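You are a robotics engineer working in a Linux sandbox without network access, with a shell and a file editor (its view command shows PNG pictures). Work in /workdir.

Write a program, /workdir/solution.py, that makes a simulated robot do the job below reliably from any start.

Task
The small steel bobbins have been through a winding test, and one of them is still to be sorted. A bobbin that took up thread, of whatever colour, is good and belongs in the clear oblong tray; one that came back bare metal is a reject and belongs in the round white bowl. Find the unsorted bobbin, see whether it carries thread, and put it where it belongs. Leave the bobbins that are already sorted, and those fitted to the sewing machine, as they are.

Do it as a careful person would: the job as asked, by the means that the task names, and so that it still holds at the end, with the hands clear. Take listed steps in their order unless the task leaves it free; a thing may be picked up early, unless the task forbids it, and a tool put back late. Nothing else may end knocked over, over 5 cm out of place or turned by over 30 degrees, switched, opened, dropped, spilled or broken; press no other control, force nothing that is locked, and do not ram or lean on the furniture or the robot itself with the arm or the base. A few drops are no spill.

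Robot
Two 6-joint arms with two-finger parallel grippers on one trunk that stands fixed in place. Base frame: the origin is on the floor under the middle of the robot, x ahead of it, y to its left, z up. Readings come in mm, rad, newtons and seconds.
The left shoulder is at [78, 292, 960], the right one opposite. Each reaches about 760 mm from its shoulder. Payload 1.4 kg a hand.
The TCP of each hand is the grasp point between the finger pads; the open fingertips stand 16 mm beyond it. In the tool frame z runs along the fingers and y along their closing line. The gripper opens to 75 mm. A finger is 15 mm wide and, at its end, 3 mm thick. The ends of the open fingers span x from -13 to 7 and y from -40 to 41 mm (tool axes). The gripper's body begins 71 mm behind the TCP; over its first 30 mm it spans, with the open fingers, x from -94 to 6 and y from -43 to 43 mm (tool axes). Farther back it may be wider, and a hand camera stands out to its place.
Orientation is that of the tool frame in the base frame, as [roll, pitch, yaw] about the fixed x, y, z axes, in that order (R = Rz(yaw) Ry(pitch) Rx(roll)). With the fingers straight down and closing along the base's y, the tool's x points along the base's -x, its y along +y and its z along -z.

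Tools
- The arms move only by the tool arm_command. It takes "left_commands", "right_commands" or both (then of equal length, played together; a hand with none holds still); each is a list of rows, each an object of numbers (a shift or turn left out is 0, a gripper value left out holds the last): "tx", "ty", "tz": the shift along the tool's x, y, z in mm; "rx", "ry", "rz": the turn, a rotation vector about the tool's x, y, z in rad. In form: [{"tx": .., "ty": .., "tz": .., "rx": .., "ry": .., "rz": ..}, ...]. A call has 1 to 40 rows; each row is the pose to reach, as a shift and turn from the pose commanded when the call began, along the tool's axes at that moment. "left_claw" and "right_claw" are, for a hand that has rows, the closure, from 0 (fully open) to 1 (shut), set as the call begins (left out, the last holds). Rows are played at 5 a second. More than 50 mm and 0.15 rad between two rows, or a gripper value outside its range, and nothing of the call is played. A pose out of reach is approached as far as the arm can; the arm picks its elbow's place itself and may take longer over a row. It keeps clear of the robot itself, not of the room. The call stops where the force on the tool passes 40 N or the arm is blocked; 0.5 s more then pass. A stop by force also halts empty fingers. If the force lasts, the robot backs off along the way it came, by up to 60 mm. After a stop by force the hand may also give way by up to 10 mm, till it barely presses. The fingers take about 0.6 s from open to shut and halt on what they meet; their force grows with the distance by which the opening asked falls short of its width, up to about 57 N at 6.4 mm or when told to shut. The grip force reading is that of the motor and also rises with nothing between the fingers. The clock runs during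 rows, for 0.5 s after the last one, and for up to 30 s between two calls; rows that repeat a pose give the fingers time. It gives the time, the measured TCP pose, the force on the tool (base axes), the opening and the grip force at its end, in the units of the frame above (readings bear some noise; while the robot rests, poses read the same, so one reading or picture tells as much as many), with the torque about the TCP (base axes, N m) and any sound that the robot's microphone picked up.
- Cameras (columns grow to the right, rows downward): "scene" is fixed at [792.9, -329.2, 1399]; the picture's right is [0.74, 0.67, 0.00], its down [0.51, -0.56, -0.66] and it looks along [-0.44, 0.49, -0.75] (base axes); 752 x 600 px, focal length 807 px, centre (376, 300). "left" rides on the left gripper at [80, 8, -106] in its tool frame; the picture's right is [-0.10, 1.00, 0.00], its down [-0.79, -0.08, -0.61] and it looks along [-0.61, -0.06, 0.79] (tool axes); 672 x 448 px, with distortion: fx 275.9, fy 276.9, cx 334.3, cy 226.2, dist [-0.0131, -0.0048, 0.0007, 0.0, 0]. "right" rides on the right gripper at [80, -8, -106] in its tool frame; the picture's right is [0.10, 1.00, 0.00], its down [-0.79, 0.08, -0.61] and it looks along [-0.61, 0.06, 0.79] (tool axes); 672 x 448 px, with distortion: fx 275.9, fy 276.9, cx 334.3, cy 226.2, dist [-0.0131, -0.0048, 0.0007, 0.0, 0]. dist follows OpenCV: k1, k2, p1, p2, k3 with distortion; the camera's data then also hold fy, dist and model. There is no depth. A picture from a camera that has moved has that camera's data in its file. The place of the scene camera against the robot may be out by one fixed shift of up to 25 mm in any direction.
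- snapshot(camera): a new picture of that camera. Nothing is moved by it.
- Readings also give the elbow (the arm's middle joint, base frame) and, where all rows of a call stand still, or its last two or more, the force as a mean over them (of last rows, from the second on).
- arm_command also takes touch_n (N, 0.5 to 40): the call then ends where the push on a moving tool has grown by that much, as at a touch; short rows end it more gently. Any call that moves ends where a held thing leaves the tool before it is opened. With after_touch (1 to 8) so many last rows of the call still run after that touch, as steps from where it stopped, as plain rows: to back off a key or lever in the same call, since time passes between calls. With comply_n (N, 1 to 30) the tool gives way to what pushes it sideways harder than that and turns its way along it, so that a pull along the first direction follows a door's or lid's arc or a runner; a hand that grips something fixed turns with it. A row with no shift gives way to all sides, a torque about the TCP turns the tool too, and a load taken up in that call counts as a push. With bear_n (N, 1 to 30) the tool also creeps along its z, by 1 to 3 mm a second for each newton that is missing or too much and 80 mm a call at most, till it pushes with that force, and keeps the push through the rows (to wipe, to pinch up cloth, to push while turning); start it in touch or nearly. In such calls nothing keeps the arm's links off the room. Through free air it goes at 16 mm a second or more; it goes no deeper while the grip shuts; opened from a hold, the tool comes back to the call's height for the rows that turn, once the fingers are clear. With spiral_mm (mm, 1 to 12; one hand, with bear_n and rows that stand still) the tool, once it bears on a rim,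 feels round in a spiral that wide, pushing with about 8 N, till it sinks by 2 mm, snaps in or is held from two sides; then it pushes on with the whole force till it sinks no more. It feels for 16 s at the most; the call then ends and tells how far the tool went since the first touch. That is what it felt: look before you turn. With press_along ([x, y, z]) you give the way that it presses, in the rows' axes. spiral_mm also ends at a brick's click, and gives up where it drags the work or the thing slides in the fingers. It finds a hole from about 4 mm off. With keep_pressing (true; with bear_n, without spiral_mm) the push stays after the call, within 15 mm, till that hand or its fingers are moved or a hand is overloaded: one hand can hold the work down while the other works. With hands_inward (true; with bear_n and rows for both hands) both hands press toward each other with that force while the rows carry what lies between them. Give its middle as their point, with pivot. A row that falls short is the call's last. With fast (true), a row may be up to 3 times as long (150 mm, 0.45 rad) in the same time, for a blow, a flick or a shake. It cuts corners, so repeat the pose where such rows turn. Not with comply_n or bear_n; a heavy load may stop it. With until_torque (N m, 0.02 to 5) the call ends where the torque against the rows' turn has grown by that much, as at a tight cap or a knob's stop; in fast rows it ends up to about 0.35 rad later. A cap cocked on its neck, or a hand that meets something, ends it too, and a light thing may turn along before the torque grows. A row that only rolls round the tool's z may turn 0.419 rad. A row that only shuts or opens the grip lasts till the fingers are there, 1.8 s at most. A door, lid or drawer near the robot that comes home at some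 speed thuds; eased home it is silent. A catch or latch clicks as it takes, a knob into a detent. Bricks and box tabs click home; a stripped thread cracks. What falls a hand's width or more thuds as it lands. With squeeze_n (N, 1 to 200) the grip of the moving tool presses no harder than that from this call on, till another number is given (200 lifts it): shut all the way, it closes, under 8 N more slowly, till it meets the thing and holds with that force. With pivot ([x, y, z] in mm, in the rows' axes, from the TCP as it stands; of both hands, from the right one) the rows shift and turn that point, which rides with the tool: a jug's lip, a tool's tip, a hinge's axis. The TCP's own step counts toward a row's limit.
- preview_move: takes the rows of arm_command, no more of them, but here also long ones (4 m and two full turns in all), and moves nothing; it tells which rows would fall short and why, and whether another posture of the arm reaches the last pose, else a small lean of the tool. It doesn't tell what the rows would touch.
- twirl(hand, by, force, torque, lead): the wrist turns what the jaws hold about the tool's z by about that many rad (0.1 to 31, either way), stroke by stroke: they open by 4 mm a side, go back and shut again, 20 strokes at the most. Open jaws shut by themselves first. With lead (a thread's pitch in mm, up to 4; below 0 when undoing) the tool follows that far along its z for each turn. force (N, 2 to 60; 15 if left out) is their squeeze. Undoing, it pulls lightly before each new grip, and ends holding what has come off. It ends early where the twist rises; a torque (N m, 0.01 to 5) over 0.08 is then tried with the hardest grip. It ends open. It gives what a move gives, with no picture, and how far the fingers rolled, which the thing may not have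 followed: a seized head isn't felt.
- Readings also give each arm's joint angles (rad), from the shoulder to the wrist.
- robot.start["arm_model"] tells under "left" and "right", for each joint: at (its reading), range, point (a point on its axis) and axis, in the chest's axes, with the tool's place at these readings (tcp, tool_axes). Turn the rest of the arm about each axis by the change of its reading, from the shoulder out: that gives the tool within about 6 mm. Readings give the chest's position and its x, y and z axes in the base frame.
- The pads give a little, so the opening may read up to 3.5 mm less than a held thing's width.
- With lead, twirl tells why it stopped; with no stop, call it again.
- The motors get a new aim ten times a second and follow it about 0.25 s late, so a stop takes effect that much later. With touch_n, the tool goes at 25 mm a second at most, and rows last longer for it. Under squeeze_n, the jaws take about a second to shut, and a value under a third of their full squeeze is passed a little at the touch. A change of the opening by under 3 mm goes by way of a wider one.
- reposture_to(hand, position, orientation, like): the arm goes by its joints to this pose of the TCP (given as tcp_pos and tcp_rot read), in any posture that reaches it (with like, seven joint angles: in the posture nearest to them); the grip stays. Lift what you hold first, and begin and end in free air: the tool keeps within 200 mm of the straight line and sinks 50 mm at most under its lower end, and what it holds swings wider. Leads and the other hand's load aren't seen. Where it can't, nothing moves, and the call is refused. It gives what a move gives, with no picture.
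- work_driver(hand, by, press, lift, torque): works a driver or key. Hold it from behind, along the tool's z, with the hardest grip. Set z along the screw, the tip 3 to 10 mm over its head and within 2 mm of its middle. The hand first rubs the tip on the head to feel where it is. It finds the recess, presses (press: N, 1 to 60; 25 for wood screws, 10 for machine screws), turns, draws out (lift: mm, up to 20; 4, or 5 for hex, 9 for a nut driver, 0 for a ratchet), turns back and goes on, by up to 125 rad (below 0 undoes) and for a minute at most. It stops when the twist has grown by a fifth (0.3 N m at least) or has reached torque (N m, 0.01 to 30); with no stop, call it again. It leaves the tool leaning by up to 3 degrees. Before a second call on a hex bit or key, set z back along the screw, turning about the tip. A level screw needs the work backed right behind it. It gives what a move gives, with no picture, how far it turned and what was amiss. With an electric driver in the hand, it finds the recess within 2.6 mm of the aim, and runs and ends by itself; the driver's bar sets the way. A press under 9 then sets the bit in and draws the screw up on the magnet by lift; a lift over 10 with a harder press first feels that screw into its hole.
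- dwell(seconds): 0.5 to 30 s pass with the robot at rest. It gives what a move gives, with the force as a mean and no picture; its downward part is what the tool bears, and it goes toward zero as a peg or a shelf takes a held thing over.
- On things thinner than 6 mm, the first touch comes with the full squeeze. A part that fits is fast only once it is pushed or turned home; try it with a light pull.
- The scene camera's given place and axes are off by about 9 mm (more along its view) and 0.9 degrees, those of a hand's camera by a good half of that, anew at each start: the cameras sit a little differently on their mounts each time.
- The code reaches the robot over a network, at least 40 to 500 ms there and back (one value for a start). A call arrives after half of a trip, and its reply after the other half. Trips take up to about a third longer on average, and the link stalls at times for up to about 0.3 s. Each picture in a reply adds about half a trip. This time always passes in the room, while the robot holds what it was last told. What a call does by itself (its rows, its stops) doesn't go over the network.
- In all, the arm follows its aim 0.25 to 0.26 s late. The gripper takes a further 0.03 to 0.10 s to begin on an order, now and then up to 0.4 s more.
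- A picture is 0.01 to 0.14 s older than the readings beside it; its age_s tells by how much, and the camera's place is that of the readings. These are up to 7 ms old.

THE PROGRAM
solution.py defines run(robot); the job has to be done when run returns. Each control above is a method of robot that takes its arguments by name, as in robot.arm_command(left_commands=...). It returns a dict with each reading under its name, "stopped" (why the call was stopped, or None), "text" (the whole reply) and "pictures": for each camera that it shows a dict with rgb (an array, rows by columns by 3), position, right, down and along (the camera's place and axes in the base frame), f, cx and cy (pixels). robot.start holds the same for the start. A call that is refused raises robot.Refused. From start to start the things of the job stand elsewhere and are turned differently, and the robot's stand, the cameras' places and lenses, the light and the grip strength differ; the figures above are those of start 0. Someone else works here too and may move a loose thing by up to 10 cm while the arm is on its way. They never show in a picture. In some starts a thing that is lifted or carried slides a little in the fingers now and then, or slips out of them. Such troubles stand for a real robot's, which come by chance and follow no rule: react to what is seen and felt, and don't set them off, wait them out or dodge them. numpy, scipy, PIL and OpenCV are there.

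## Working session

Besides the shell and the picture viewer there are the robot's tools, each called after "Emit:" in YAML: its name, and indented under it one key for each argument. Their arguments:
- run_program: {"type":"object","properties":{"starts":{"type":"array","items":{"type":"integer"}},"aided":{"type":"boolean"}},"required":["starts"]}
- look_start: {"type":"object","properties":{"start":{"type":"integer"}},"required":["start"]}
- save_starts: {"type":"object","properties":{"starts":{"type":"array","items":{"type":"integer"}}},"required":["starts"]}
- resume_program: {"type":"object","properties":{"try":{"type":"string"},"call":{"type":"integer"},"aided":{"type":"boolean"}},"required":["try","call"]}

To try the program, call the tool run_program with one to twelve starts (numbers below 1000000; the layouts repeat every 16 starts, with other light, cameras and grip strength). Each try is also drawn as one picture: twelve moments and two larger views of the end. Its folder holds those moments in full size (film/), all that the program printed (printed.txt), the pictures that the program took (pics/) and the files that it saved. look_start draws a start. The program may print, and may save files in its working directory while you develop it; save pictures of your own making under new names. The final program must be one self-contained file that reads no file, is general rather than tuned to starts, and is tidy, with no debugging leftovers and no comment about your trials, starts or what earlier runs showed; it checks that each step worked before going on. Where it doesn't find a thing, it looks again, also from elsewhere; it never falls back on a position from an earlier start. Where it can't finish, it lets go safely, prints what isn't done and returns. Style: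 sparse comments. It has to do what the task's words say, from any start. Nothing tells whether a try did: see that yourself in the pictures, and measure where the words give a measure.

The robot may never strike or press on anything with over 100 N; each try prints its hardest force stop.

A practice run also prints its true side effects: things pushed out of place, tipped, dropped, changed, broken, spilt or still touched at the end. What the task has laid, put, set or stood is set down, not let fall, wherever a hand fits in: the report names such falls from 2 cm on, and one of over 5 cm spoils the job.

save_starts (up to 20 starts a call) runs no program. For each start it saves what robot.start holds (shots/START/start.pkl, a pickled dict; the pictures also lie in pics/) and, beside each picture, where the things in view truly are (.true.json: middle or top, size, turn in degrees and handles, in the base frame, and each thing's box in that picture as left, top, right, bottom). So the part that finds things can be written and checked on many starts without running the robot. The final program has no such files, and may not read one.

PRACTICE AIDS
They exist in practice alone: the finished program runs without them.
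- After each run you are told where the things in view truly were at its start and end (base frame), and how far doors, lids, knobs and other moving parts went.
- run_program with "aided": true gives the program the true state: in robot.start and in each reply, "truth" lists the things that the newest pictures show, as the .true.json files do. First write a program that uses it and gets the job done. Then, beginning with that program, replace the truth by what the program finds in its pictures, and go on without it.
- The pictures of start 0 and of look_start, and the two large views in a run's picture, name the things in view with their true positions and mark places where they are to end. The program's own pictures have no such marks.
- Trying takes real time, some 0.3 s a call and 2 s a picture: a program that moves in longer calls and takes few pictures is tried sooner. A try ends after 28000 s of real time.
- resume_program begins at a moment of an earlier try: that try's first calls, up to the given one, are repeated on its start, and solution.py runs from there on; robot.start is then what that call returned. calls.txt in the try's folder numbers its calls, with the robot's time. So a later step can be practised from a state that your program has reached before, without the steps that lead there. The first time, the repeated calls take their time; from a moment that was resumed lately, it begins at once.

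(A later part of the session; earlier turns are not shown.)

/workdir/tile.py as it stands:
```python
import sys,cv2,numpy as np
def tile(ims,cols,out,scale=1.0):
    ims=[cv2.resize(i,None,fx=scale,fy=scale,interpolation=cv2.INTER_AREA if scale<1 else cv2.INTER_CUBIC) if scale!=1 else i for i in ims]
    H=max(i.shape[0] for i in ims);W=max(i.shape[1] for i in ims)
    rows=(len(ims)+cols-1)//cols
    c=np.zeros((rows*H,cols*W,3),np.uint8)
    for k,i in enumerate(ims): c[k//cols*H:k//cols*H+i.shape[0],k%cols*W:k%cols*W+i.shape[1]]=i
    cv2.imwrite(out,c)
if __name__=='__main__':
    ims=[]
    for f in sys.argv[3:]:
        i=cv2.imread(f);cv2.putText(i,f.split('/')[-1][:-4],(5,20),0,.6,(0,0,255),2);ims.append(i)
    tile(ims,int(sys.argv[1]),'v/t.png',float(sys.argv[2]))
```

```bash
cd /workdir; cat main.py; cat dbg.py
```

```text
def fingertip_offset(view, tcp, rot, opening):
    """How far the hand's camera sits from its given place, judged by the two fingertips."""
    tips = tcp + (TIP + np.outer([-1, 1], [0, opening / 2 + 1.9, 0])) @ rot.T
    seen = [fingertip_pixel(view, view.pixel(tip)) for tip in tips]
    if any(uv is None for uv in seen):
        return None
    fit = least_squares(lambda x: (view.pixel(tips - rot @ x) - seen).ravel(), np.zeros(3))
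    return fit.x if np.abs(fit.fun).max() < 1.5 and np.abs(fit.x).max() < 22 else None


def hide_gripper(view):
    dark = (view.grey < 0.42 * np.percentile(view.grey, 80)).astype(np.uint8)
    labels = cv2.connectedComponents(cv2.morphologyEx(dark, cv2.MORPH_OPEN, np.ones((11, 11))))[1]
    own = np.isin(labels, [k for k in np.unique(labels[-6:, 200:-200]) if k]).astype(np.uint8)
    for _ in range(16):
        own = cv2.dilate(own, np.ones((3, 3))) & dark
    view.free[cv2.dilate(own, np.ones((7, 7))) > 0] = 0


def clear_table(view, point, radius):
    """Whether the picture shows nothing but table around the point."""
    _, colours, seen = view.from_above(point[2], 2.0, area_around(point, radius))
    if seen.mean() < 0.5:
        return False
    shade = blur(np.log(colours + 20), 1.0)
    rough = np.abs(np.gradient(shade, axis=(0, 1))).max((0, 3)) > 0.03
    inner = cv2.erode(seen.astype(np.uint8), np.ones((7, 7))) > 0
    return like_table(colours, view.table)[seen].mean() > 0.98 and (rough & inner).sum() < 10


def examine(view, point, axis=UP, ranges=WIDE_RANGES, slack=7.0):
    """The best drawing of a bobbin near the point: lying flat or on its rims, bare or wound."""
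    fit = BobbinFit(view, point, axis).search(ranges, slack=slack)
    if fit.match > 0.15:
        fit.refine()
    if fit.match < 0.55:
        wound = BobbinFit(view, point, axis, THREAD_RADII[-1]).search(ranges, slack=slack)
        fit = max(fit, wound.refine() if wound.match > 0.15 else wound, key=lambda f: f.match)
    return fit


def examine_on_rims(view, point):
    axes = [np.array([np.cos(a), np.sin(a), 0.0]) for a in np.arange(12) * np.pi / 12]
    fits = [BobbinFit(view, point, core=core).search((0.85, 0.93, 1.0), axes)
            for core in (HUB_R, THREAD_RADII[-1])]
    fit = max(fits, key=lambda f: f.match)
    return fit.refine(0.2) if fit.match > 0.1 else fit


def thread_evidence(fit):
    """Above 0 where a body of thread between the flanges explains the picture better than a hub."""
    misfits = []
    for core in (HUB_R, *THREAD_RADII):
        other = copy.copy(fit)
        other.core = core
        misfits.append(other.refine().misfit)
    return float(np.log(misfits[0] / min(misfits[1:])))


def find_bowl(view, near=None):
    """The centre and axis of the rim of a white bowl that stands on the table, or None."""
    best, best_score = None, 1.1
    for guess, roundness in bowl_guesses(view, WORK_AREA if near is None else area_around(near, 200)):
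        centre, axis, share, shown = fit_rim(view, guess)
        if share < 0.35 or shown < 0.5 or not 0.8 < range_ratio(view, centre, TABLE_Z + BOWL_H) < 1.25:
            continue
        points, colours, seen = view.from_above(centre[2], 3.0, area_around(centre, 80))
        out = np.linalg.norm(points - centre, axis=2)
        inside, around = colours[seen & (out < 35)], colours[seen & (out > 58) & (out < 80)]
        if len(inside) < 20 or len(around) < 20 or like_table(around, view.table).mean() < 0.45:
            continue
        r, g, b = np.median(inside, 0) / view.table
        score = (roundness + share) / shown ** 0.5 - 2 * max(0.72 - g, 0)
        if 0.95 < r / b < 1.28 and 0.48 < g / (r + b) < 0.535 and score > best_score:
            best, best_score = (centre, axis), score
    return best


def stance(side, point, tilt, yaw=0.0, roll=0.0):
    """Tool axes with the fingers leaning away from the arm's foot; angles in degrees."""
    heading = np.degrees(np.arctan2(*(point[:2] - ARM_FOOT[side])[::-1])) + yaw
    lean = Rotation.from_euler("ZY", [heading, -tilt], degrees=True).as_matrix()
    return lean @ np.diag([-1.0, 1.0, -1.0]) @ Rotation.from_euler("z", roll, degrees=True).as_matrix()


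def stretch(side, tcp, rot):
    """The distance that upper arm and forearm have to span."""
    wrist = tcp + rot @ WRIST
    out = np.r_[unit(wrist[:2] - ARM_FOOT[side]), 0.0]
    along = unit((rot[:, 2] @ out) * out + rot[2, 2] * UP)
    return np.linalg.norm(wrist - WRIST_LINK * along - np.r_[ARM_FOOT[side], SHOULDER_Z] - SHOULDER_OUT * out)


def hand_balls(opening):
    """Balls (x, y, z, radius) in tool axes that cover fingers, body and camera."""
    g = opening / 2
    half = [(2, g + 1, 11, 5), (-4, g + 3, -3, 10), (-6, g + 7, -22, 13), (-28, g + 7, -22, 11),
            (-5, g + 15, -46, 15), (-45, g + 15, -48, 15), (-84, g + 12, -52, 13), (-5, 35, -78, 14),
            (-84, 35, -78, 14)]
    return np.array(half + [(x, -y, z, r) for x, y, z, r in half] + [(86, 0, -112, 24), (30, 0, -120, 16)])


def gap_to_bowl(balls, rim):
    out = np.hypot(*(balls[:, :2] - rim[:2]).T) - BOWL_R - 1
    return (np.hypot(np.maximum(out, 0), np.maximum(balls[:, 2] - rim[2], 0)) - balls[:, 3]).min()


def grasp_tcp(centre, rot, foot):
    """The TCP that puts the pads round a bobbin whose foot is at that height."""
    ahead = unit(np.cross(rot[:, 1], UP))
    return np.r_[(centre - 3.0 * ahead)[:2], foot + TIP_HEIGHT] - rot @ TIP


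def plan_grasp(side, centre, axis, rim, least_tilt=LEAST_TILT):
    """The easiest (cost, axes) with which this hand gets at the bobbin, or None."""
    best, balls = None, hand_balls(NARROW)
    foot = centre[2] - foot_depth(axis)
    for tilt in np.arange(5.0, MOST_TILT + 1, 1.0):
        for yaw in (0, -15, 15, -30, 30, -45, 45, -60, 60):
            rot = stance(side, centre, tilt, yaw)
            tcp = grasp_tcp(centre, rot, foot)
            if stretch(side, tcp + 25 * UP, rot) > EASY_STRETCH:
                continue
            cost = abs(tilt - least_tilt) + 0.3 * abs(yaw) + 3 * max(tilt - EASY_TILT, 0)
            if abs(axis[2]) < 0.7:
                skew = np.degrees(np.arcsin(min(abs(rot[:, 1] @ axis), 1.0)))
                cost += 1.5 * min(skew + 4, 90 - skew)
            if rim is not None:
                rim_here = np.r_[rim[:2], foot + BOWL_H]
                gap = gap_to_bowl(np.c_[tcp + balls[:, :3] @ rot.T, balls[:, 3]], rim_here)
                sight = np.linspace(tcp + rot @ balls[-2, :3], centre, 12)
                cost += 2 * max(25 - gap, 0) + 25 * (gap_to_bowl(np.c_[sight, np.full(12, 8)], rim_here) < 0)
                if gap < 3:
                    continue
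            if best is None or cost < best[0]:
                best = cost, rot
    return best


def foot_depth(axis):
    return BOBBIN_H / 2 * abs(axis[2]) + BOBBIN_R * np.hypot(axis[0], axis[1]) * (abs(axis[2]) < 0.9)


def tilt_to_reach(side, point, limit=EASY_STRETCH):
    for tilt in np.arange(LEAST_TILT, 90, 1.0):
        rot = stance(side, point, tilt)
        if all(stretch(side, np.r_[point[:2], TABLE_Z + h] - rot @ HELD, rot) < limit for h in (10, 70)):
            return tilt
    return 90.0


class Setback(Exception):
    """A step did not work; the job goes on from a fresh look."""


class Arm:
    def __init__(self, robot, side):
        self.robot, self.side, self.offsets = robot, side, []
        self._read(robot.start)
        self.aim = self.pos, self.rot
        self.holding = False

    def _read(self, reply):
        self.pos = np.array(reply[self.side + "_tcp_pos"], float)
        self.rot = Rotation.from_euler("xyz", reply[self.side + "_tcp_rot"]).as_matrix()
        self.opening = float(reply[self.side + "_opening"])

    def move(self, pos, rot=None, stride=30.0, opening=None, rest=1, **options):
        """Goes in a straight line; tells whether nothing stopped it."""
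        start, start_rot = self.aim
        rot = start_rot if rot is None else rot
        way = np.r_[start_rot.T @ (pos - start), Rotation.from_matrix(start_rot.T @ rot).as_rotvec()]
        count = int(np.ceil(max(np.linalg.norm(way[:3]) / stride, np.linalg.norm(way[3:]) / 0.08, 1)))
        t = np.arange(1, min(count, 34) + 1) / min(count, 34)
        shares = np.r_[t - 0.45 * np.sin(2 * np.pi * t) / (2 * np.pi), np.ones(rest)]
        options[self.side + "_commands"] = [dict(zip(ROW_KEYS, (k * way).tolist())) for k in shares]
        if opening is not None:
            options[self.side + "_claw"] = 1 - opening / WIDE
        reply = self.robot.arm_command(**options)
        self._read(reply)
        cut = bool(reply["stopped"]) or "out of reach" in reply["text"] or np.linalg.norm(self.pos - pos) > 30
        self.aim = (self.pos, self.rot) if cut else (np.array(pos, float), rot)
        if self.holding and self.opening < LEAST_HELD:
            self.holding = False
            raise Setback("the bobbin slipped out")
        return not cut

    def go(self, pos, rot=None, **options):
        if not self.move(pos, rot, **options):
            raise Setback(f"the {self.side} arm did not get there")

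    def settle(self, pos, rot=None, within=1.5, tries=5, **options):
        """Moves on until the readings, not just the command, are at the place."""
        for _ in range(tries):
            self.go(self.aim[0] + pos - self.pos, rot, **{"stride": 15.0, **options})
            if np.linalg.norm(pos - self.pos) < within:
                break

    def grip(self, opening, **options):
        self.move(self.aim[0], opening=opening, rest=4, **options)

    def outward(self):
        return np.r_[unit(self.pos[:2] - ARM_FOOT[self.side]), 0.0]

    def within_reach(self, tcp, rot, limit=EASY_STRETCH):
        inward = np.r_[unit(ARM_FOOT[self.side] - tcp[:2]), 0.0]
        steps = (tcp + k * inward for k in range(0, 150, 3))
        return next((p for p in steps if stretch(self.side, p, rot) < limit), tcp)

    def lift(self, height):
        """Goes straight up; the shoulder sticks at first, which would draw the fingers inward."""
        top = self.pos + height * UP
        self.move(self.within_reach(self.pos + 16 * UP + 6 * self.outward(), self.aim[1], FULL_STRETCH),
                  stride=10.0, rest=0)
        self.move(self.within_reach(top + 4 * self.outward(), self.aim[1], FULL_STRETCH), stride=15.0)

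    def rise(self, height):
        if self.pos[2] < TABLE_Z + height - 10:
            target = np.r_[self.aim[0][:2], TABLE_Z + height]
            self.move(self.within_reach(target, self.aim[1], FULL_STRETCH))

    def park(self):
        target = np.r_[ARM_FOOT[self.side] * [1, 1.2] + [210, 0], 970.0]
        if np.linalg.norm(self.pos - target) > 40:
            self.rise(130)
            self.move(target, stance(self.side, target, 5))

    def look(self, pic=None):
        view = View(pic or self.robot.snapshot(camera=self.side)["pictures"][self.side])
        if self.opening > WIDE - 5:
            offset = fingertip_offset(view, self.pos, self.rot, self.opening)
            if offset is not None:
                self.offsets.append(offset)
        if self.offsets:
            view.pos = view.pos + self.rot @ np.median(self.offsets, 0)
        hide_gripper(view)
        return view


class Job:
    def __init__(self, robot):
        self.robot = robot
        self.arms = {side: Arm(robot, side) for side in ARM_FOOT}
        self.rim, self.wound, self.ruled_out = None, None, []

    def scene(self):
        return View(self.robot.snapshot(camera="scene")["pictures"]["scene"])

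    def other(self, arm):
        return self.arms["left" if arm.side == "right" else "right"]

    def loose_bobbin(self, view, near=None):
        """The likeliest bobbin in the picture that stands alone, within reach and outside the bowl."""
        best, best_score = None, 0.0
        for point, clutter in small_things(view, WORK_AREA if near is None else area_around(near, 190)):
            if (min(flat_dist(point, foot) for foot in ARM_FOOT.values()) > 720
                    or any(flat_dist(point, p) < 25 for p in self.ruled_out)):
                continue
            fit = examine(view, point)
            if fit.match < 0.55 and clutter < 0.12 and fit.stands_clear():
                fit = max(fit, examine_on_rims(view, point), key=lambda f: f.match)
            score = fit.match - clutter
            if fit.match > LEAST_MATCH and fit.stands_clear() and score > best_score:
                best, best_score = fit, score
            if best_score > 0.65:
                break
        return best

    def views(self, arms=None):
        """Ever more pictures of the table, from the fixed camera and then from the hands."""
        yield self.scene()
        for arm in arms or sorted(self.arms.values(), key=lambda a: -a.pos[0]):
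            self.other(arm).park()
            sign = np.sign(ARM_FOOT[arm.side][1])
            for x, y, height, tilt in LOOKOUTS:
                point = np.array([x, sign * y, TABLE_Z + height])
                arm.rise(130)
                arm.move(point, stance(arm.side, point, tilt))
                yield arm.look()
            arm.park()
        yield self.scene()

    def seek_bowl(self, views):
        for view in views:
            bowl = find_bowl(view)
            if bowl:
                self.rim = on_level(view, bowl[0], TABLE_Z + BOWL_H)
                return True
        return False

    def seek_bobbin(self, views):
        for view in views:
            fit = self.loose_bobbin(view)
            if fit:
                return on_level(view, fit.centre, TABLE_Z + foot_depth(fit.axis)), fit.axis
        return None

    def choose(self, centre, axis):
        """The arm and tool axes for the grasp, if possible of a hand that also reaches the bowl."""
        options = []
        for side, arm in self.arms.items():
            tilt = tilt_to_reach(side, self.rim)
            direct = tilt <= EASY_TILT
            plan = plan_grasp(side, centre, axis, self.rim, tilt if direct else LEAST_TILT)
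            if plan:
                options.append((plan[0] + (0.3 * tilt if direct else RELAY_COST), side, plan[1]))
        if not options:
            raise Setback("no hand gets at the bobbin")
        _, side, rot = min(options, key=lambda o: o[0])
        return self.arms[side], rot

    def home_in(self, centre, axis):
        """Brings a hand above the bobbin, and follows it if it has been moved."""
        arm, rot = self.choose(centre, axis)
        for _ in range(4):
            self.other(arm).park()
            arm.rise(100)
            arm.go(arm.within_reach(grasp_tcp(centre, rot, TABLE_Z) + 100 * UP, rot), rot, opening=WIDE)
            view = arm.look()
            fit = self.loose_bobbin(view, centre)
            if fit is None:
                raise Setback("no bobbin under the hand")
            bowl = find_bowl(view, self.rim)
            if bowl:
                self.rim = on_level(view, bowl[0], fit.centre[2] - foot_depth(fit.axis) + BOWL_H)
            was, centre, axis = centre, fit.centre, fit.axis
            best, rot = self.choose(centre, axis)
            if best is arm and flat_dist(was, centre) < 45:
                return arm, rot, fit
            arm = best
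        raise Setback("the bobbin does not stay put")

    def track(self, arm, last):
        fit = examine(arm.look(), last.centre, last.axis, CLOSE_RANGES, 9.0)
        if fit.match < LEAST_MATCH:
            raise Setback("the bobbin is no longer where it was")
        return fit

    def pick(self, centre, axis):
        arm, rot, fit = self.home_in(centre, axis)

        def foot():
            return fit.centre[2] - foot_depth(fit.axis)

        arm.go(grasp_tcp(fit.centre, rot, foot()) + 55 * UP, rot)
        fit = self.track(arm, fit)
        evidence = thread_evidence(fit)
        if len(arm.offsets) < 2:
            raise Setback("the fingertips do not show")
        arm.grip(NARROW)
        arm.settle(grasp_tcp(fit.centre, arm.rot, foot()) + 18 * UP, within=4.0)
        fit = self.track(arm, fit)
        evidence += thread_evidence(fit)
        print("evidence", evidence)
        for _ in range(3):
            arm.settle(grasp_tcp(fit.centre, arm.rot, foot()), within=2.0, tries=3)
            fit = self.track(arm, fit)
            miss = grasp_tcp(fit.centre, arm.rot, foot()) - arm.pos
            print("miss", miss.round(1))
            if np.abs([miss[2], miss @ unit(np.cross(rot[:, 1], UP)), 0.7 * miss @ rot[:, 1]]).max() < 2.5:
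                break
        self.table = foot()
        self.origin = np.r_[fit.centre[:2], self.table]
        arm.grip(0.0, squeeze_n=SQUEEZE)
        if not LEAST_HELD < arm.opening < 2 * BOBBIN_R + 4:
            raise Setback("the fingers missed the bobbin")
        arm.holding = True
        self.hang = (arm.pos + arm.rot @ HELD)[2] - self.table
        return arm

    def over(self, floor, rot, height=0.0):
        """The TCP with which the held bobbin's foot is that high above the point."""
        return floor + (self.hang + height) * UP - rot @ HELD

    def set_down(self, arm, floor):
        """Lowers the held bobbin until the floor takes it, and lets go."""
        arm.settle(self.over(floor, arm.rot, 8.0), within=3.0, tries=2)
        goal, stalled = self.over(floor, arm.rot), 0
        for _ in range(10):
            before = arm.pos[2]
            arm.go(arm.aim[0] + np.r_[0.5 * (goal - arm.pos)[:2], -4.0])
            stalled = stalled + 1 if before - arm.pos[2] < 1.0 else 0
            height = arm.pos[2] - goal[2]
            print("   lower", (arm.pos - goal).round(1))
            if stalled >= (1 if height < 1.0 else 2 if height < 5.0 else 4) or height < -14:
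                break
        if height > 15:
            raise Setback("something is in the way below the hand")
        arm.holding = False
        arm.grip(arm.opening + 12)
        arm.lift(75)

    def relay(self, arm):
        """Sets the bobbin down on a free spot between the arms, for the other hand to take."""
        spots = [np.array([x, y, self.table]) for x in (460, 490, 520) for y in range(-60, 91, 30)]
        spots = [s for s in spots if flat_dist(s, self.rim) > 125]
        spots.sort(key=lambda s: flat_dist(s, arm.pos) + 3 * max(170 - flat_dist(s, self.rim), 0)
                   + 3 * abs(s[1]))
        for spot in spots[:6]:
            rot = stance(arm.side, spot, max(self.tilt_of(arm) - 8, tilt_to_reach(arm.side, spot)))
            arm.go(self.over(spot, rot, CARRY), rot, stride=20.0)
            if clear_table(arm.look(), spot, 28):
                self.set_down(arm, spot)
                return spot + BOBBIN_H / 2 * UP, UP
        raise Setback("no free spot between the arms")

    @staticmethod
    def tilt_of(arm):
        return np.degrees(np.arccos(-arm.aim[1][2, 2]))

    def put_in_bowl(self, arm):
        """Tells whether this hand reached the bowl."""
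        rim = np.r_[self.rim[:2], self.table + BOWL_H]
        for _ in range(5):
            tilt = tilt_to_reach(arm.side, rim)
            if tilt > EASY_TILT + 3 and (tilt > MOST_TILT or tilt > tilt_to_reach(self.other(arm).side, rim)):
                return False
            rot = stance(arm.side, rim, max(tilt, self.tilt_of(arm) - 8))
            arm.go(self.over(rim, rot, CARRY - BOWL_H), rot, stride=20.0)
            bowl = find_bowl(arm.look(), rim)
            if bowl is None:
                if not self.seek_bowl(self.views([arm])):
                    raise Setback("the bowl is not to be seen")
                rim = np.r_[self.rim[:2], self.table + BOWL_H]
                continue
            was, (rim, axis) = rim, bowl
            self.rim = rim
            print("rim", rim.round(1), axis.round(3))
            if flat_dist(was, rim) < 8:
                self.set_down(arm, rim - (BOWL_H - BOWL_FLOOR) * axis + 3 * arm.outward())
                return True
        raise Setback("the bowl does not stay put")

    def in_bowl(self, arm):
        """Looks into the bowl from above for a bobbin."""
        for height, tilt in ((60, 0), (90, -6), (45, 4)):
            rot = stance(arm.side, self.rim, tilt_to_reach(arm.side, self.rim) + tilt)
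            arm.go(arm.within_reach(self.rim + height * UP, rot), rot, opening=WIDE)
            view = arm.look()
            bowl = find_bowl(view, self.rim)
            if bowl:
                self.rim, axis = bowl
                floor = self.rim - (BOWL_H - BOWL_FLOOR - BOBBIN_H / 2) * axis
                fit = BobbinFit(view, floor, axis).search(CLOSE_RANGES, slack=20.0).refine(0.2)
                print("in bowl", fit.match, (fit.centre - floor).round(1))
                if fit.match > LEAST_MATCH:
                    return True
        return False

    def recover(self):
        for arm in self.arms.values():
            if arm.holding:
                arm.rise(CARRY)
                arm.move(self.over(self.origin, arm.aim[1], CARRY), stride=20.0)
                self.set_down(arm, self.origin)
            elif arm.pos[2] < TABLE_Z + 90:
                arm.grip(NARROW)
                arm.lift(TABLE_Z + 120 - arm.pos[2])
            arm.grip(WIDE) if arm.opening < WIDE - 5 else None

    def run(self):
        first = [View(self.robot.start["pictures"]["scene"])]
        first += [arm.look(self.robot.start["pictures"][side]) for side, arm in self.arms.items()]
        if not self.seek_bowl(itertools.chain(first, self.views())):
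            return "the bowl was not found"
        bobbin = self.seek_bobbin(itertools.chain(first, self.views()))
        for _ in range(10):
            if bobbin is None:
                return "the unsorted bobbin was not found"
            arm = None
            try:
                arm = self.pick(*bobbin)
                arm.lift(CARRY + 12)
                if not self.put_in_bowl(arm):
                    bobbin = self.relay(arm)
                    continue
                if self.in_bowl(arm):
                    return None
            except Setback as setback:
                print("Looking again:", setback)
                self.recover()
            arm = min(self.arms.values(), key=lambda a: a.pos[2])
            bobbin = self.seek_bobbin(itertools.chain([arm.look()], self.views()))
        return "the bobbin could not be put away"


def run(robot):
    job = Job(robot)
    problem = job.run()
    for arm in job.arms.values():
        arm.park()
    print("Not done: " + problem if problem else "Done.")


import pickle, time
_run = run
class Proxy:
    def __init__(s, robot):
        s._r = robot; s.start = robot.start; s.Refused = robot.Refused; s.n = 0
    def snapshot(s, camera):
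        r = s._r.snapshot(camera=camera); s.n += 1
        print(f"  #{s.n} snap {camera}")
        return r
    def arm_command(s, **k):
        r = s._r.arm_command(**k); s.n += 1
        h = 'left' if 'left_commands' in k else 'right'
        extra = [f"{a}: {r[a]}" for a in r if not a.startswith(('left_', 'right_', 'chest', 'left joints', 'right joints')) and a not in ('text', 't', 'stopped', 'pictures', 'truth')]
        print(f"  #{s.n} {h[0]} t{r['t']} pos{r[h+'_tcp_pos']} F{r[h+'_force']} o{r[h+'_opening']} g{r[h+'_grasp_force']}", r['stopped'] or '', *extra)
        return r
    def __getattr__(s, a): return getattr(s._r, a)
_ref = BobbinFit.refine
def _look(f):
    def g(*a, **k):
        r = f(*a, **k)
        if r is not None: print("   fit", f.__name__, r.centre.round(1), r.axis.round(3), round(r.match, 2), r.core)
        return r
    return g
Job.track = _look(Job.track); Job.loose_bobbin = _look(Job.loose_bobbin)
def run(robot):
    import io, contextlib, traceback
    buf = io.StringIO()
    with contextlib.redirect_stdout(buf):
        try: _run(Proxy(robot))
        except Exception: print("CRASH", traceback.format_exc())
    open("full.txt", "w").write(buf.getvalue())
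    print(" | ".join(l for l in buf.getvalue().splitlines() if l.startswith(("Look", "Done", "Not", "CRASH", "The "))))
```

```bash
cd /workdir; ls runs; cat runs/008_start3/full.txt | cut -c1-170; ls runs/008_start3 runs/008_start3/pics
```

```text
002_start0
003_start0
007_start0
008_start1
008_start11
008_start15
008_start3
008_start5
008_start7
   fit loose_bobbin [561.2 116.3 781.9] [ 0.001 -0.012  1.   ] 0.77 3.45
  #1 r t4.9 pos[272.4, -362.4, 970.0] F[0.7, 0.3, -0.3] o74.9 g0.1 
  #2 l t8.4 pos[547.0, 147.2, 872.7] F[-4.9, 2.2, -0.7] o75.1 g0.0 
  #3 snap left
   fit loose_bobbin [548.9 114.7 750.3] [0.022 0.009 1.   ] 0.9 3.45
  #4 l t11.4 pos[548.3, 114.6, 826.3] F[2.1, 0.5, 1.7] o75.1 g0.0 
  #5 snap left
   fit track [551.1 115.9 751.3] [0.021 0.005 1.   ] 0.9 3.45
  #6 l t14.5 pos[547.8, 115.0, 823.6] F[1.5, 0.1, 1.4] o42.1 g0.1 
  #7 l t15.9 pos[549.2, 116.1, 786.8] F[0.8, -0.4, 1.4] o42.1 g0.1 
  #8 snap left
Looking again: the bobbin is no longer where it was
  #9 l t17.9 pos[549.1, 116.1, 786.6] F[-0.1, -0.2, 1.2] o42.1 g0.1 
  #10 l t19.1 pos[553.3, 114.5, 805.0] F[-5.5, 1.4, -0.5] o42.1 g0.0 
  #11 l t20.9 pos[549.2, 116.2, 858.4] F[-0.3, -0.5, -2.0] o42.1 g0.1 
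  #12 l t22.7 pos[550.3, 115.9, 860.8] F[-2.0, 0.3, -2.3] o75.0 g0.0 
  #13 snap left
  #14 snap scene
   fit loose_bobbin [509.4 142.3 783.2] [ 0.005 -0.014  1.   ] 0.81 3.45
  #15 l t39.2 pos[489.8, 174.0, 864.9] F[4.9, -0.8, 0.2] o75.0 g0.1 
  #16 snap left
   fit loose_bobbin [498.9 141.6 750.3] [0.031 0.005 1.   ] 0.88 3.45
  #17 l t42.1 pos[488.1, 174.8, 870.6] F[0.1, -0.9, -2.4] o75.0 g0.1 
  #18 l t45.1 pos[271.1, 360.9, 970.2] F[2.4, -0.1, -0.1] o75.0 g0.1 
  #19 r t49.7 pos[485.3, 125.0, 873.6] F[-5.0, -6.2, -0.3] o74.9 g0.1 
  #20 snap right
   fit loose_bobbin [491.3 140.3 747.2] [ 0.075 -0.002  0.997] 0.79 3.45
  #21 r t52.1 pos[487.6, 132.1, 819.5] F[-3.1, -3.7, 0.3] o74.9 g0.1 
  #22 snap right
   fit track [494.4 140.5 748.3] [ 0.076 -0.002  0.997] 0.79 3.45
  #23 r t55.4 pos[488.0, 133.2, 818.8] F[-5.3, -5.2, 0.6] o42.1 g0.0 
  #24 r t56.7 pos[492.5, 138.4, 784.2] F[-1.2, -3.2, 1.5] o42.1 g0.1 
  #25 r t57.7 pos[487.0, 133.3, 770.7] F[3.4, 2.9, 0.2] o42.1 g0.1 
  #26 r t58.7 pos[489.9, 135.9, 778.9] F[-3.8, -4.2, -1.0] o42.1 g0.1 
  #27 snap right
   fit track [496.6 140.5 749.1] [ 0.075 -0.001  0.997] 0.79 3.45
evidence -1.5064870103545647
  #28 r t61.2 pos[491.0, 137.1, 770.5] F[-5.1, -4.4, 0.9] o42.1 g0.0 
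  #29 r t62.2 pos[492.9, 138.5, 764.6] F[3.6, 3.9, 1.2] o42.1 g0.0 
  #30 r t63.2 pos[493.7, 137.4, 762.6] F[2.8, 3.6, 2.1] o42.1 g0.0 
  #31 snap right
   fit track [498.5 138.8 749. ] [0.076 0.    0.997] 0.77 3.45
miss [ 0.1 -3.3 -0.2]
  #32 r t66.8 pos[493.5, 137.7, 762.1] F[-1.0, -1.2, 1.6] o19.4 g16.6 
  #33 r t68.0 pos[498.9, 142.8, 783.7] F[-7.6, -6.9, 0.7] o19.4 g16.5 
  #34 r t69.6 pos[494.7, 138.5, 819.3] F[-3.9, -3.3, -1.8] o19.4 g16.4 
  #35 r t73.8 pos[491.5, -187.5, 822.0] F[3.4, 1.8, -3.0] o19.4 g16.5 
  #36 snap right
rim [ 491.6 -196.   780.6] [-0.062 -0.036  0.997]
  #37 r t75.7 pos[489.1, -196.5, 825.5] F[-3.8, -0.2, 0.4] o19.4 g16.8 
  #38 snap right
rim [ 491.6 -196.   782. ] [-0.06   0.     0.998]
  #39 r t78.1 pos[494.4, -194.8, 774.4] F[-1.5, -0.8, 1.9] o19.4 g16.1 
  #40 r t79.1 pos[494.4, -195.5, 770.8] F[0.6, 1.0, 1.6] o19.4 g16.7 
   lower [0.6 0.5 5.8]
  #41 r t80.1 pos[495.0, -195.5, 767.9] F[-2.7, 0.5, 2.7] o19.4 g16.7 
   lower [1.2 0.5 2.9]
  #42 r t81.1 pos[496.9, -195.3, 767.6] F[-0.3, 0.6, 4.0] o19.4 g16.8 
   lower [3.1 0.7 2.6]
  #43 r t82.1 pos[498.7, -194.7, 767.1] F[0.0, 0.3, 4.4] o19.4 g16.3 
   lower [4.9 1.3 2.1]
  #44 r t83.9 pos[496.9, -195.3, 764.7] F[-1.2, 0.5, 4.1] o31.5 g0.2 
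  #45 r t85.3 pos[501.6, -194.0, 778.4] F[-3.2, 0.3, -0.2] o31.5 g0.1 
  #46 r t86.9 pos[499.6, -194.3, 830.2] F[0.0, -0.5, -1.5] o31.5 g0.0 
  #47 r t88.3 pos[494.4, -195.4, 837.4] F[3.5, 1.3, -0.1] o74.4 g0.0 
  #48 snap right
in bowl 0.6914159443022639 [ 2.3  2.  -0.8]
  #49 r t91.5 pos[488.9, -196.1, 871.0] F[-0.5, -0.1, -2.7] o74.4 g0.1 
  #50 r t94.2 pos[272.9, -361.4, 969.2] F[2.2, 0.6, 0.2] o74.4 g0.1 
Done.
runs/008_start3:
calls.txt
film
film.png
full.txt
pics
printed.txt
solution.py

runs/008_start3/pics:
000_left.json
000_left.png
000_right.json
000_right.png
000_scene.json
000_scene.png
004_left.json
004_left.png
006_left.json
006_left.png
010_left.json
010_left.png
016_left.json
016_left.png
017_scene.json
017_scene.png
019_left.json
019_left.png
025_right.json
025_right.png
027_right.json
027_right.png
033_right.json
033_right.png
038_right.json
038_right.png
045_right.json
045_right.png
047_right.json
047_right.png
059_right.json
059_right.png
```

```bash
cd /workdir; cat runs/008_start11/full.txt | cut -c1-150 | head -40; python3 tile.py 3 0.8 runs/008_start3/pics/006_left.png runs/008_start3/pics/010_left.png runs/008_start3/pics/016_left.png runs/008_start3/pics/038_right.png runs/008_start3/pics/047_right.png runs/008_start3/pics/059_right.png
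```

```text
   fit loose_bobbin [623.1 118.  759.1] [0.001 0.008 1.   ] 0.83 3.45
  #1 r t5.7 pos[269.9, -360.3, 969.1] F[0.0, -0.5, -1.0] o75.2 g0.1 
  #2 l t10.3 pos[615.9, 125.1, 874.5] F[-7.2, 2.5, -1.1] o75.1 g0.1 
  #3 snap left
   fit loose_bobbin [605.2  87.1 756.2] [0.01  0.022 1.   ] 0.88 3.45
  #4 l t13.4 pos[601.6, 88.3, 831.1] F[-9.3, 3.9, 0.0] o75.1 g0.1 
  #5 snap left
Looking again: the bobbin is no longer where it was
  #6 l t16.1 pos[602.5, 88.4, 830.0] F[-6.2, 1.9, 0.3] o42.1 g0.1 
  #7 l t17.4 pos[605.9, 87.1, 851.4] F[-11.2, 4.8, -1.5] o42.1 g0.1 
  #8 l t18.8 pos[598.3, 90.3, 858.7] F[-0.9, 0.5, -2.0] o42.1 g0.0 
  #9 l t20.7 pos[598.5, 90.3, 859.0] F[3.3, -1.7, -0.3] o75.1 g0.1 
  #10 snap left
  #11 snap scene
   fit loose_bobbin [563.9 119.7 760.2] [-0.    0.02  1.  ] 0.82 3.45
  #12 l t33.8 pos[560.4, 125.3, 861.6] F[9.6, -3.7, 0.7] o75.1 g0.1 
  #13 snap left
   fit loose_bobbin [549.5  97.5 754.5] [0.002 0.014 1.   ] 0.87 3.45
  #14 l t36.8 pos[542.4, 101.8, 816.6] F[5.3, -2.1, -1.3] o75.1 g0.0 
  #15 snap left
   fit track [548.2  95.5 755.9] [0.017 0.029 0.999] 0.84 3.45
  #16 l t40.3 pos[542.1, 101.7, 816.1] F[5.4, -1.8, -1.4] o41.9 g0.1 
  #17 l t41.7 pos[547.2, 95.5, 803.5] F[0.6, 0.7, 2.7] o41.9 g0.0 
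  #18 l t43.0 pos[541.3, 98.0, 785.4] F[0.3, -0.1, 1.3] o41.9 g0.1 
  #19 snap left
   fit track [544.4  98.3 757.4] [0.031 0.023 0.999] 0.69 3.45
evidence -1.457815721305865
  #20 l t46.0 pos[538.6, 100.0, 770.9] F[-0.7, 0.2, 3.4] o41.9 g0.0 
  #21 snap left
   fit track [547.3  97.9 755.7] [0.012 0.025 1.   ] 0.66 3.45
miss [ 2.6  0.5 -1.8]
  #22 l t50.5 pos[538.6, 100.1, 769.8] F[-0.4, -0.6, 1.2] o19.4 g15.4 
  #23 l t51.9 pos[540.8, 99.1, 779.1] F[-1.1, 1.1, -1.5] o19.4 g15.9 
  #24 l t53.6 pos[539.3, 99.8, 833.7] F[-0.7, 0.2, -2.6] o19.4 g15.6 
  #25 l t56.3 pos[547.6, -60.8, 837.7] F[-6.7, 4.8, -0.2] o19.4 g16.7 
  #26 snap left
rim [538.8 -62.7 793.2] [0.03  0.033 0.999]
  #27 l t58.6 pos[536.9, -58.6, 831.1] F[4.1, -3.3, 0.0] o19.4 g17.7 
  #28 snap left
rim [538.5 -61.7 794.3] [0.034 0.029 0.999]
```

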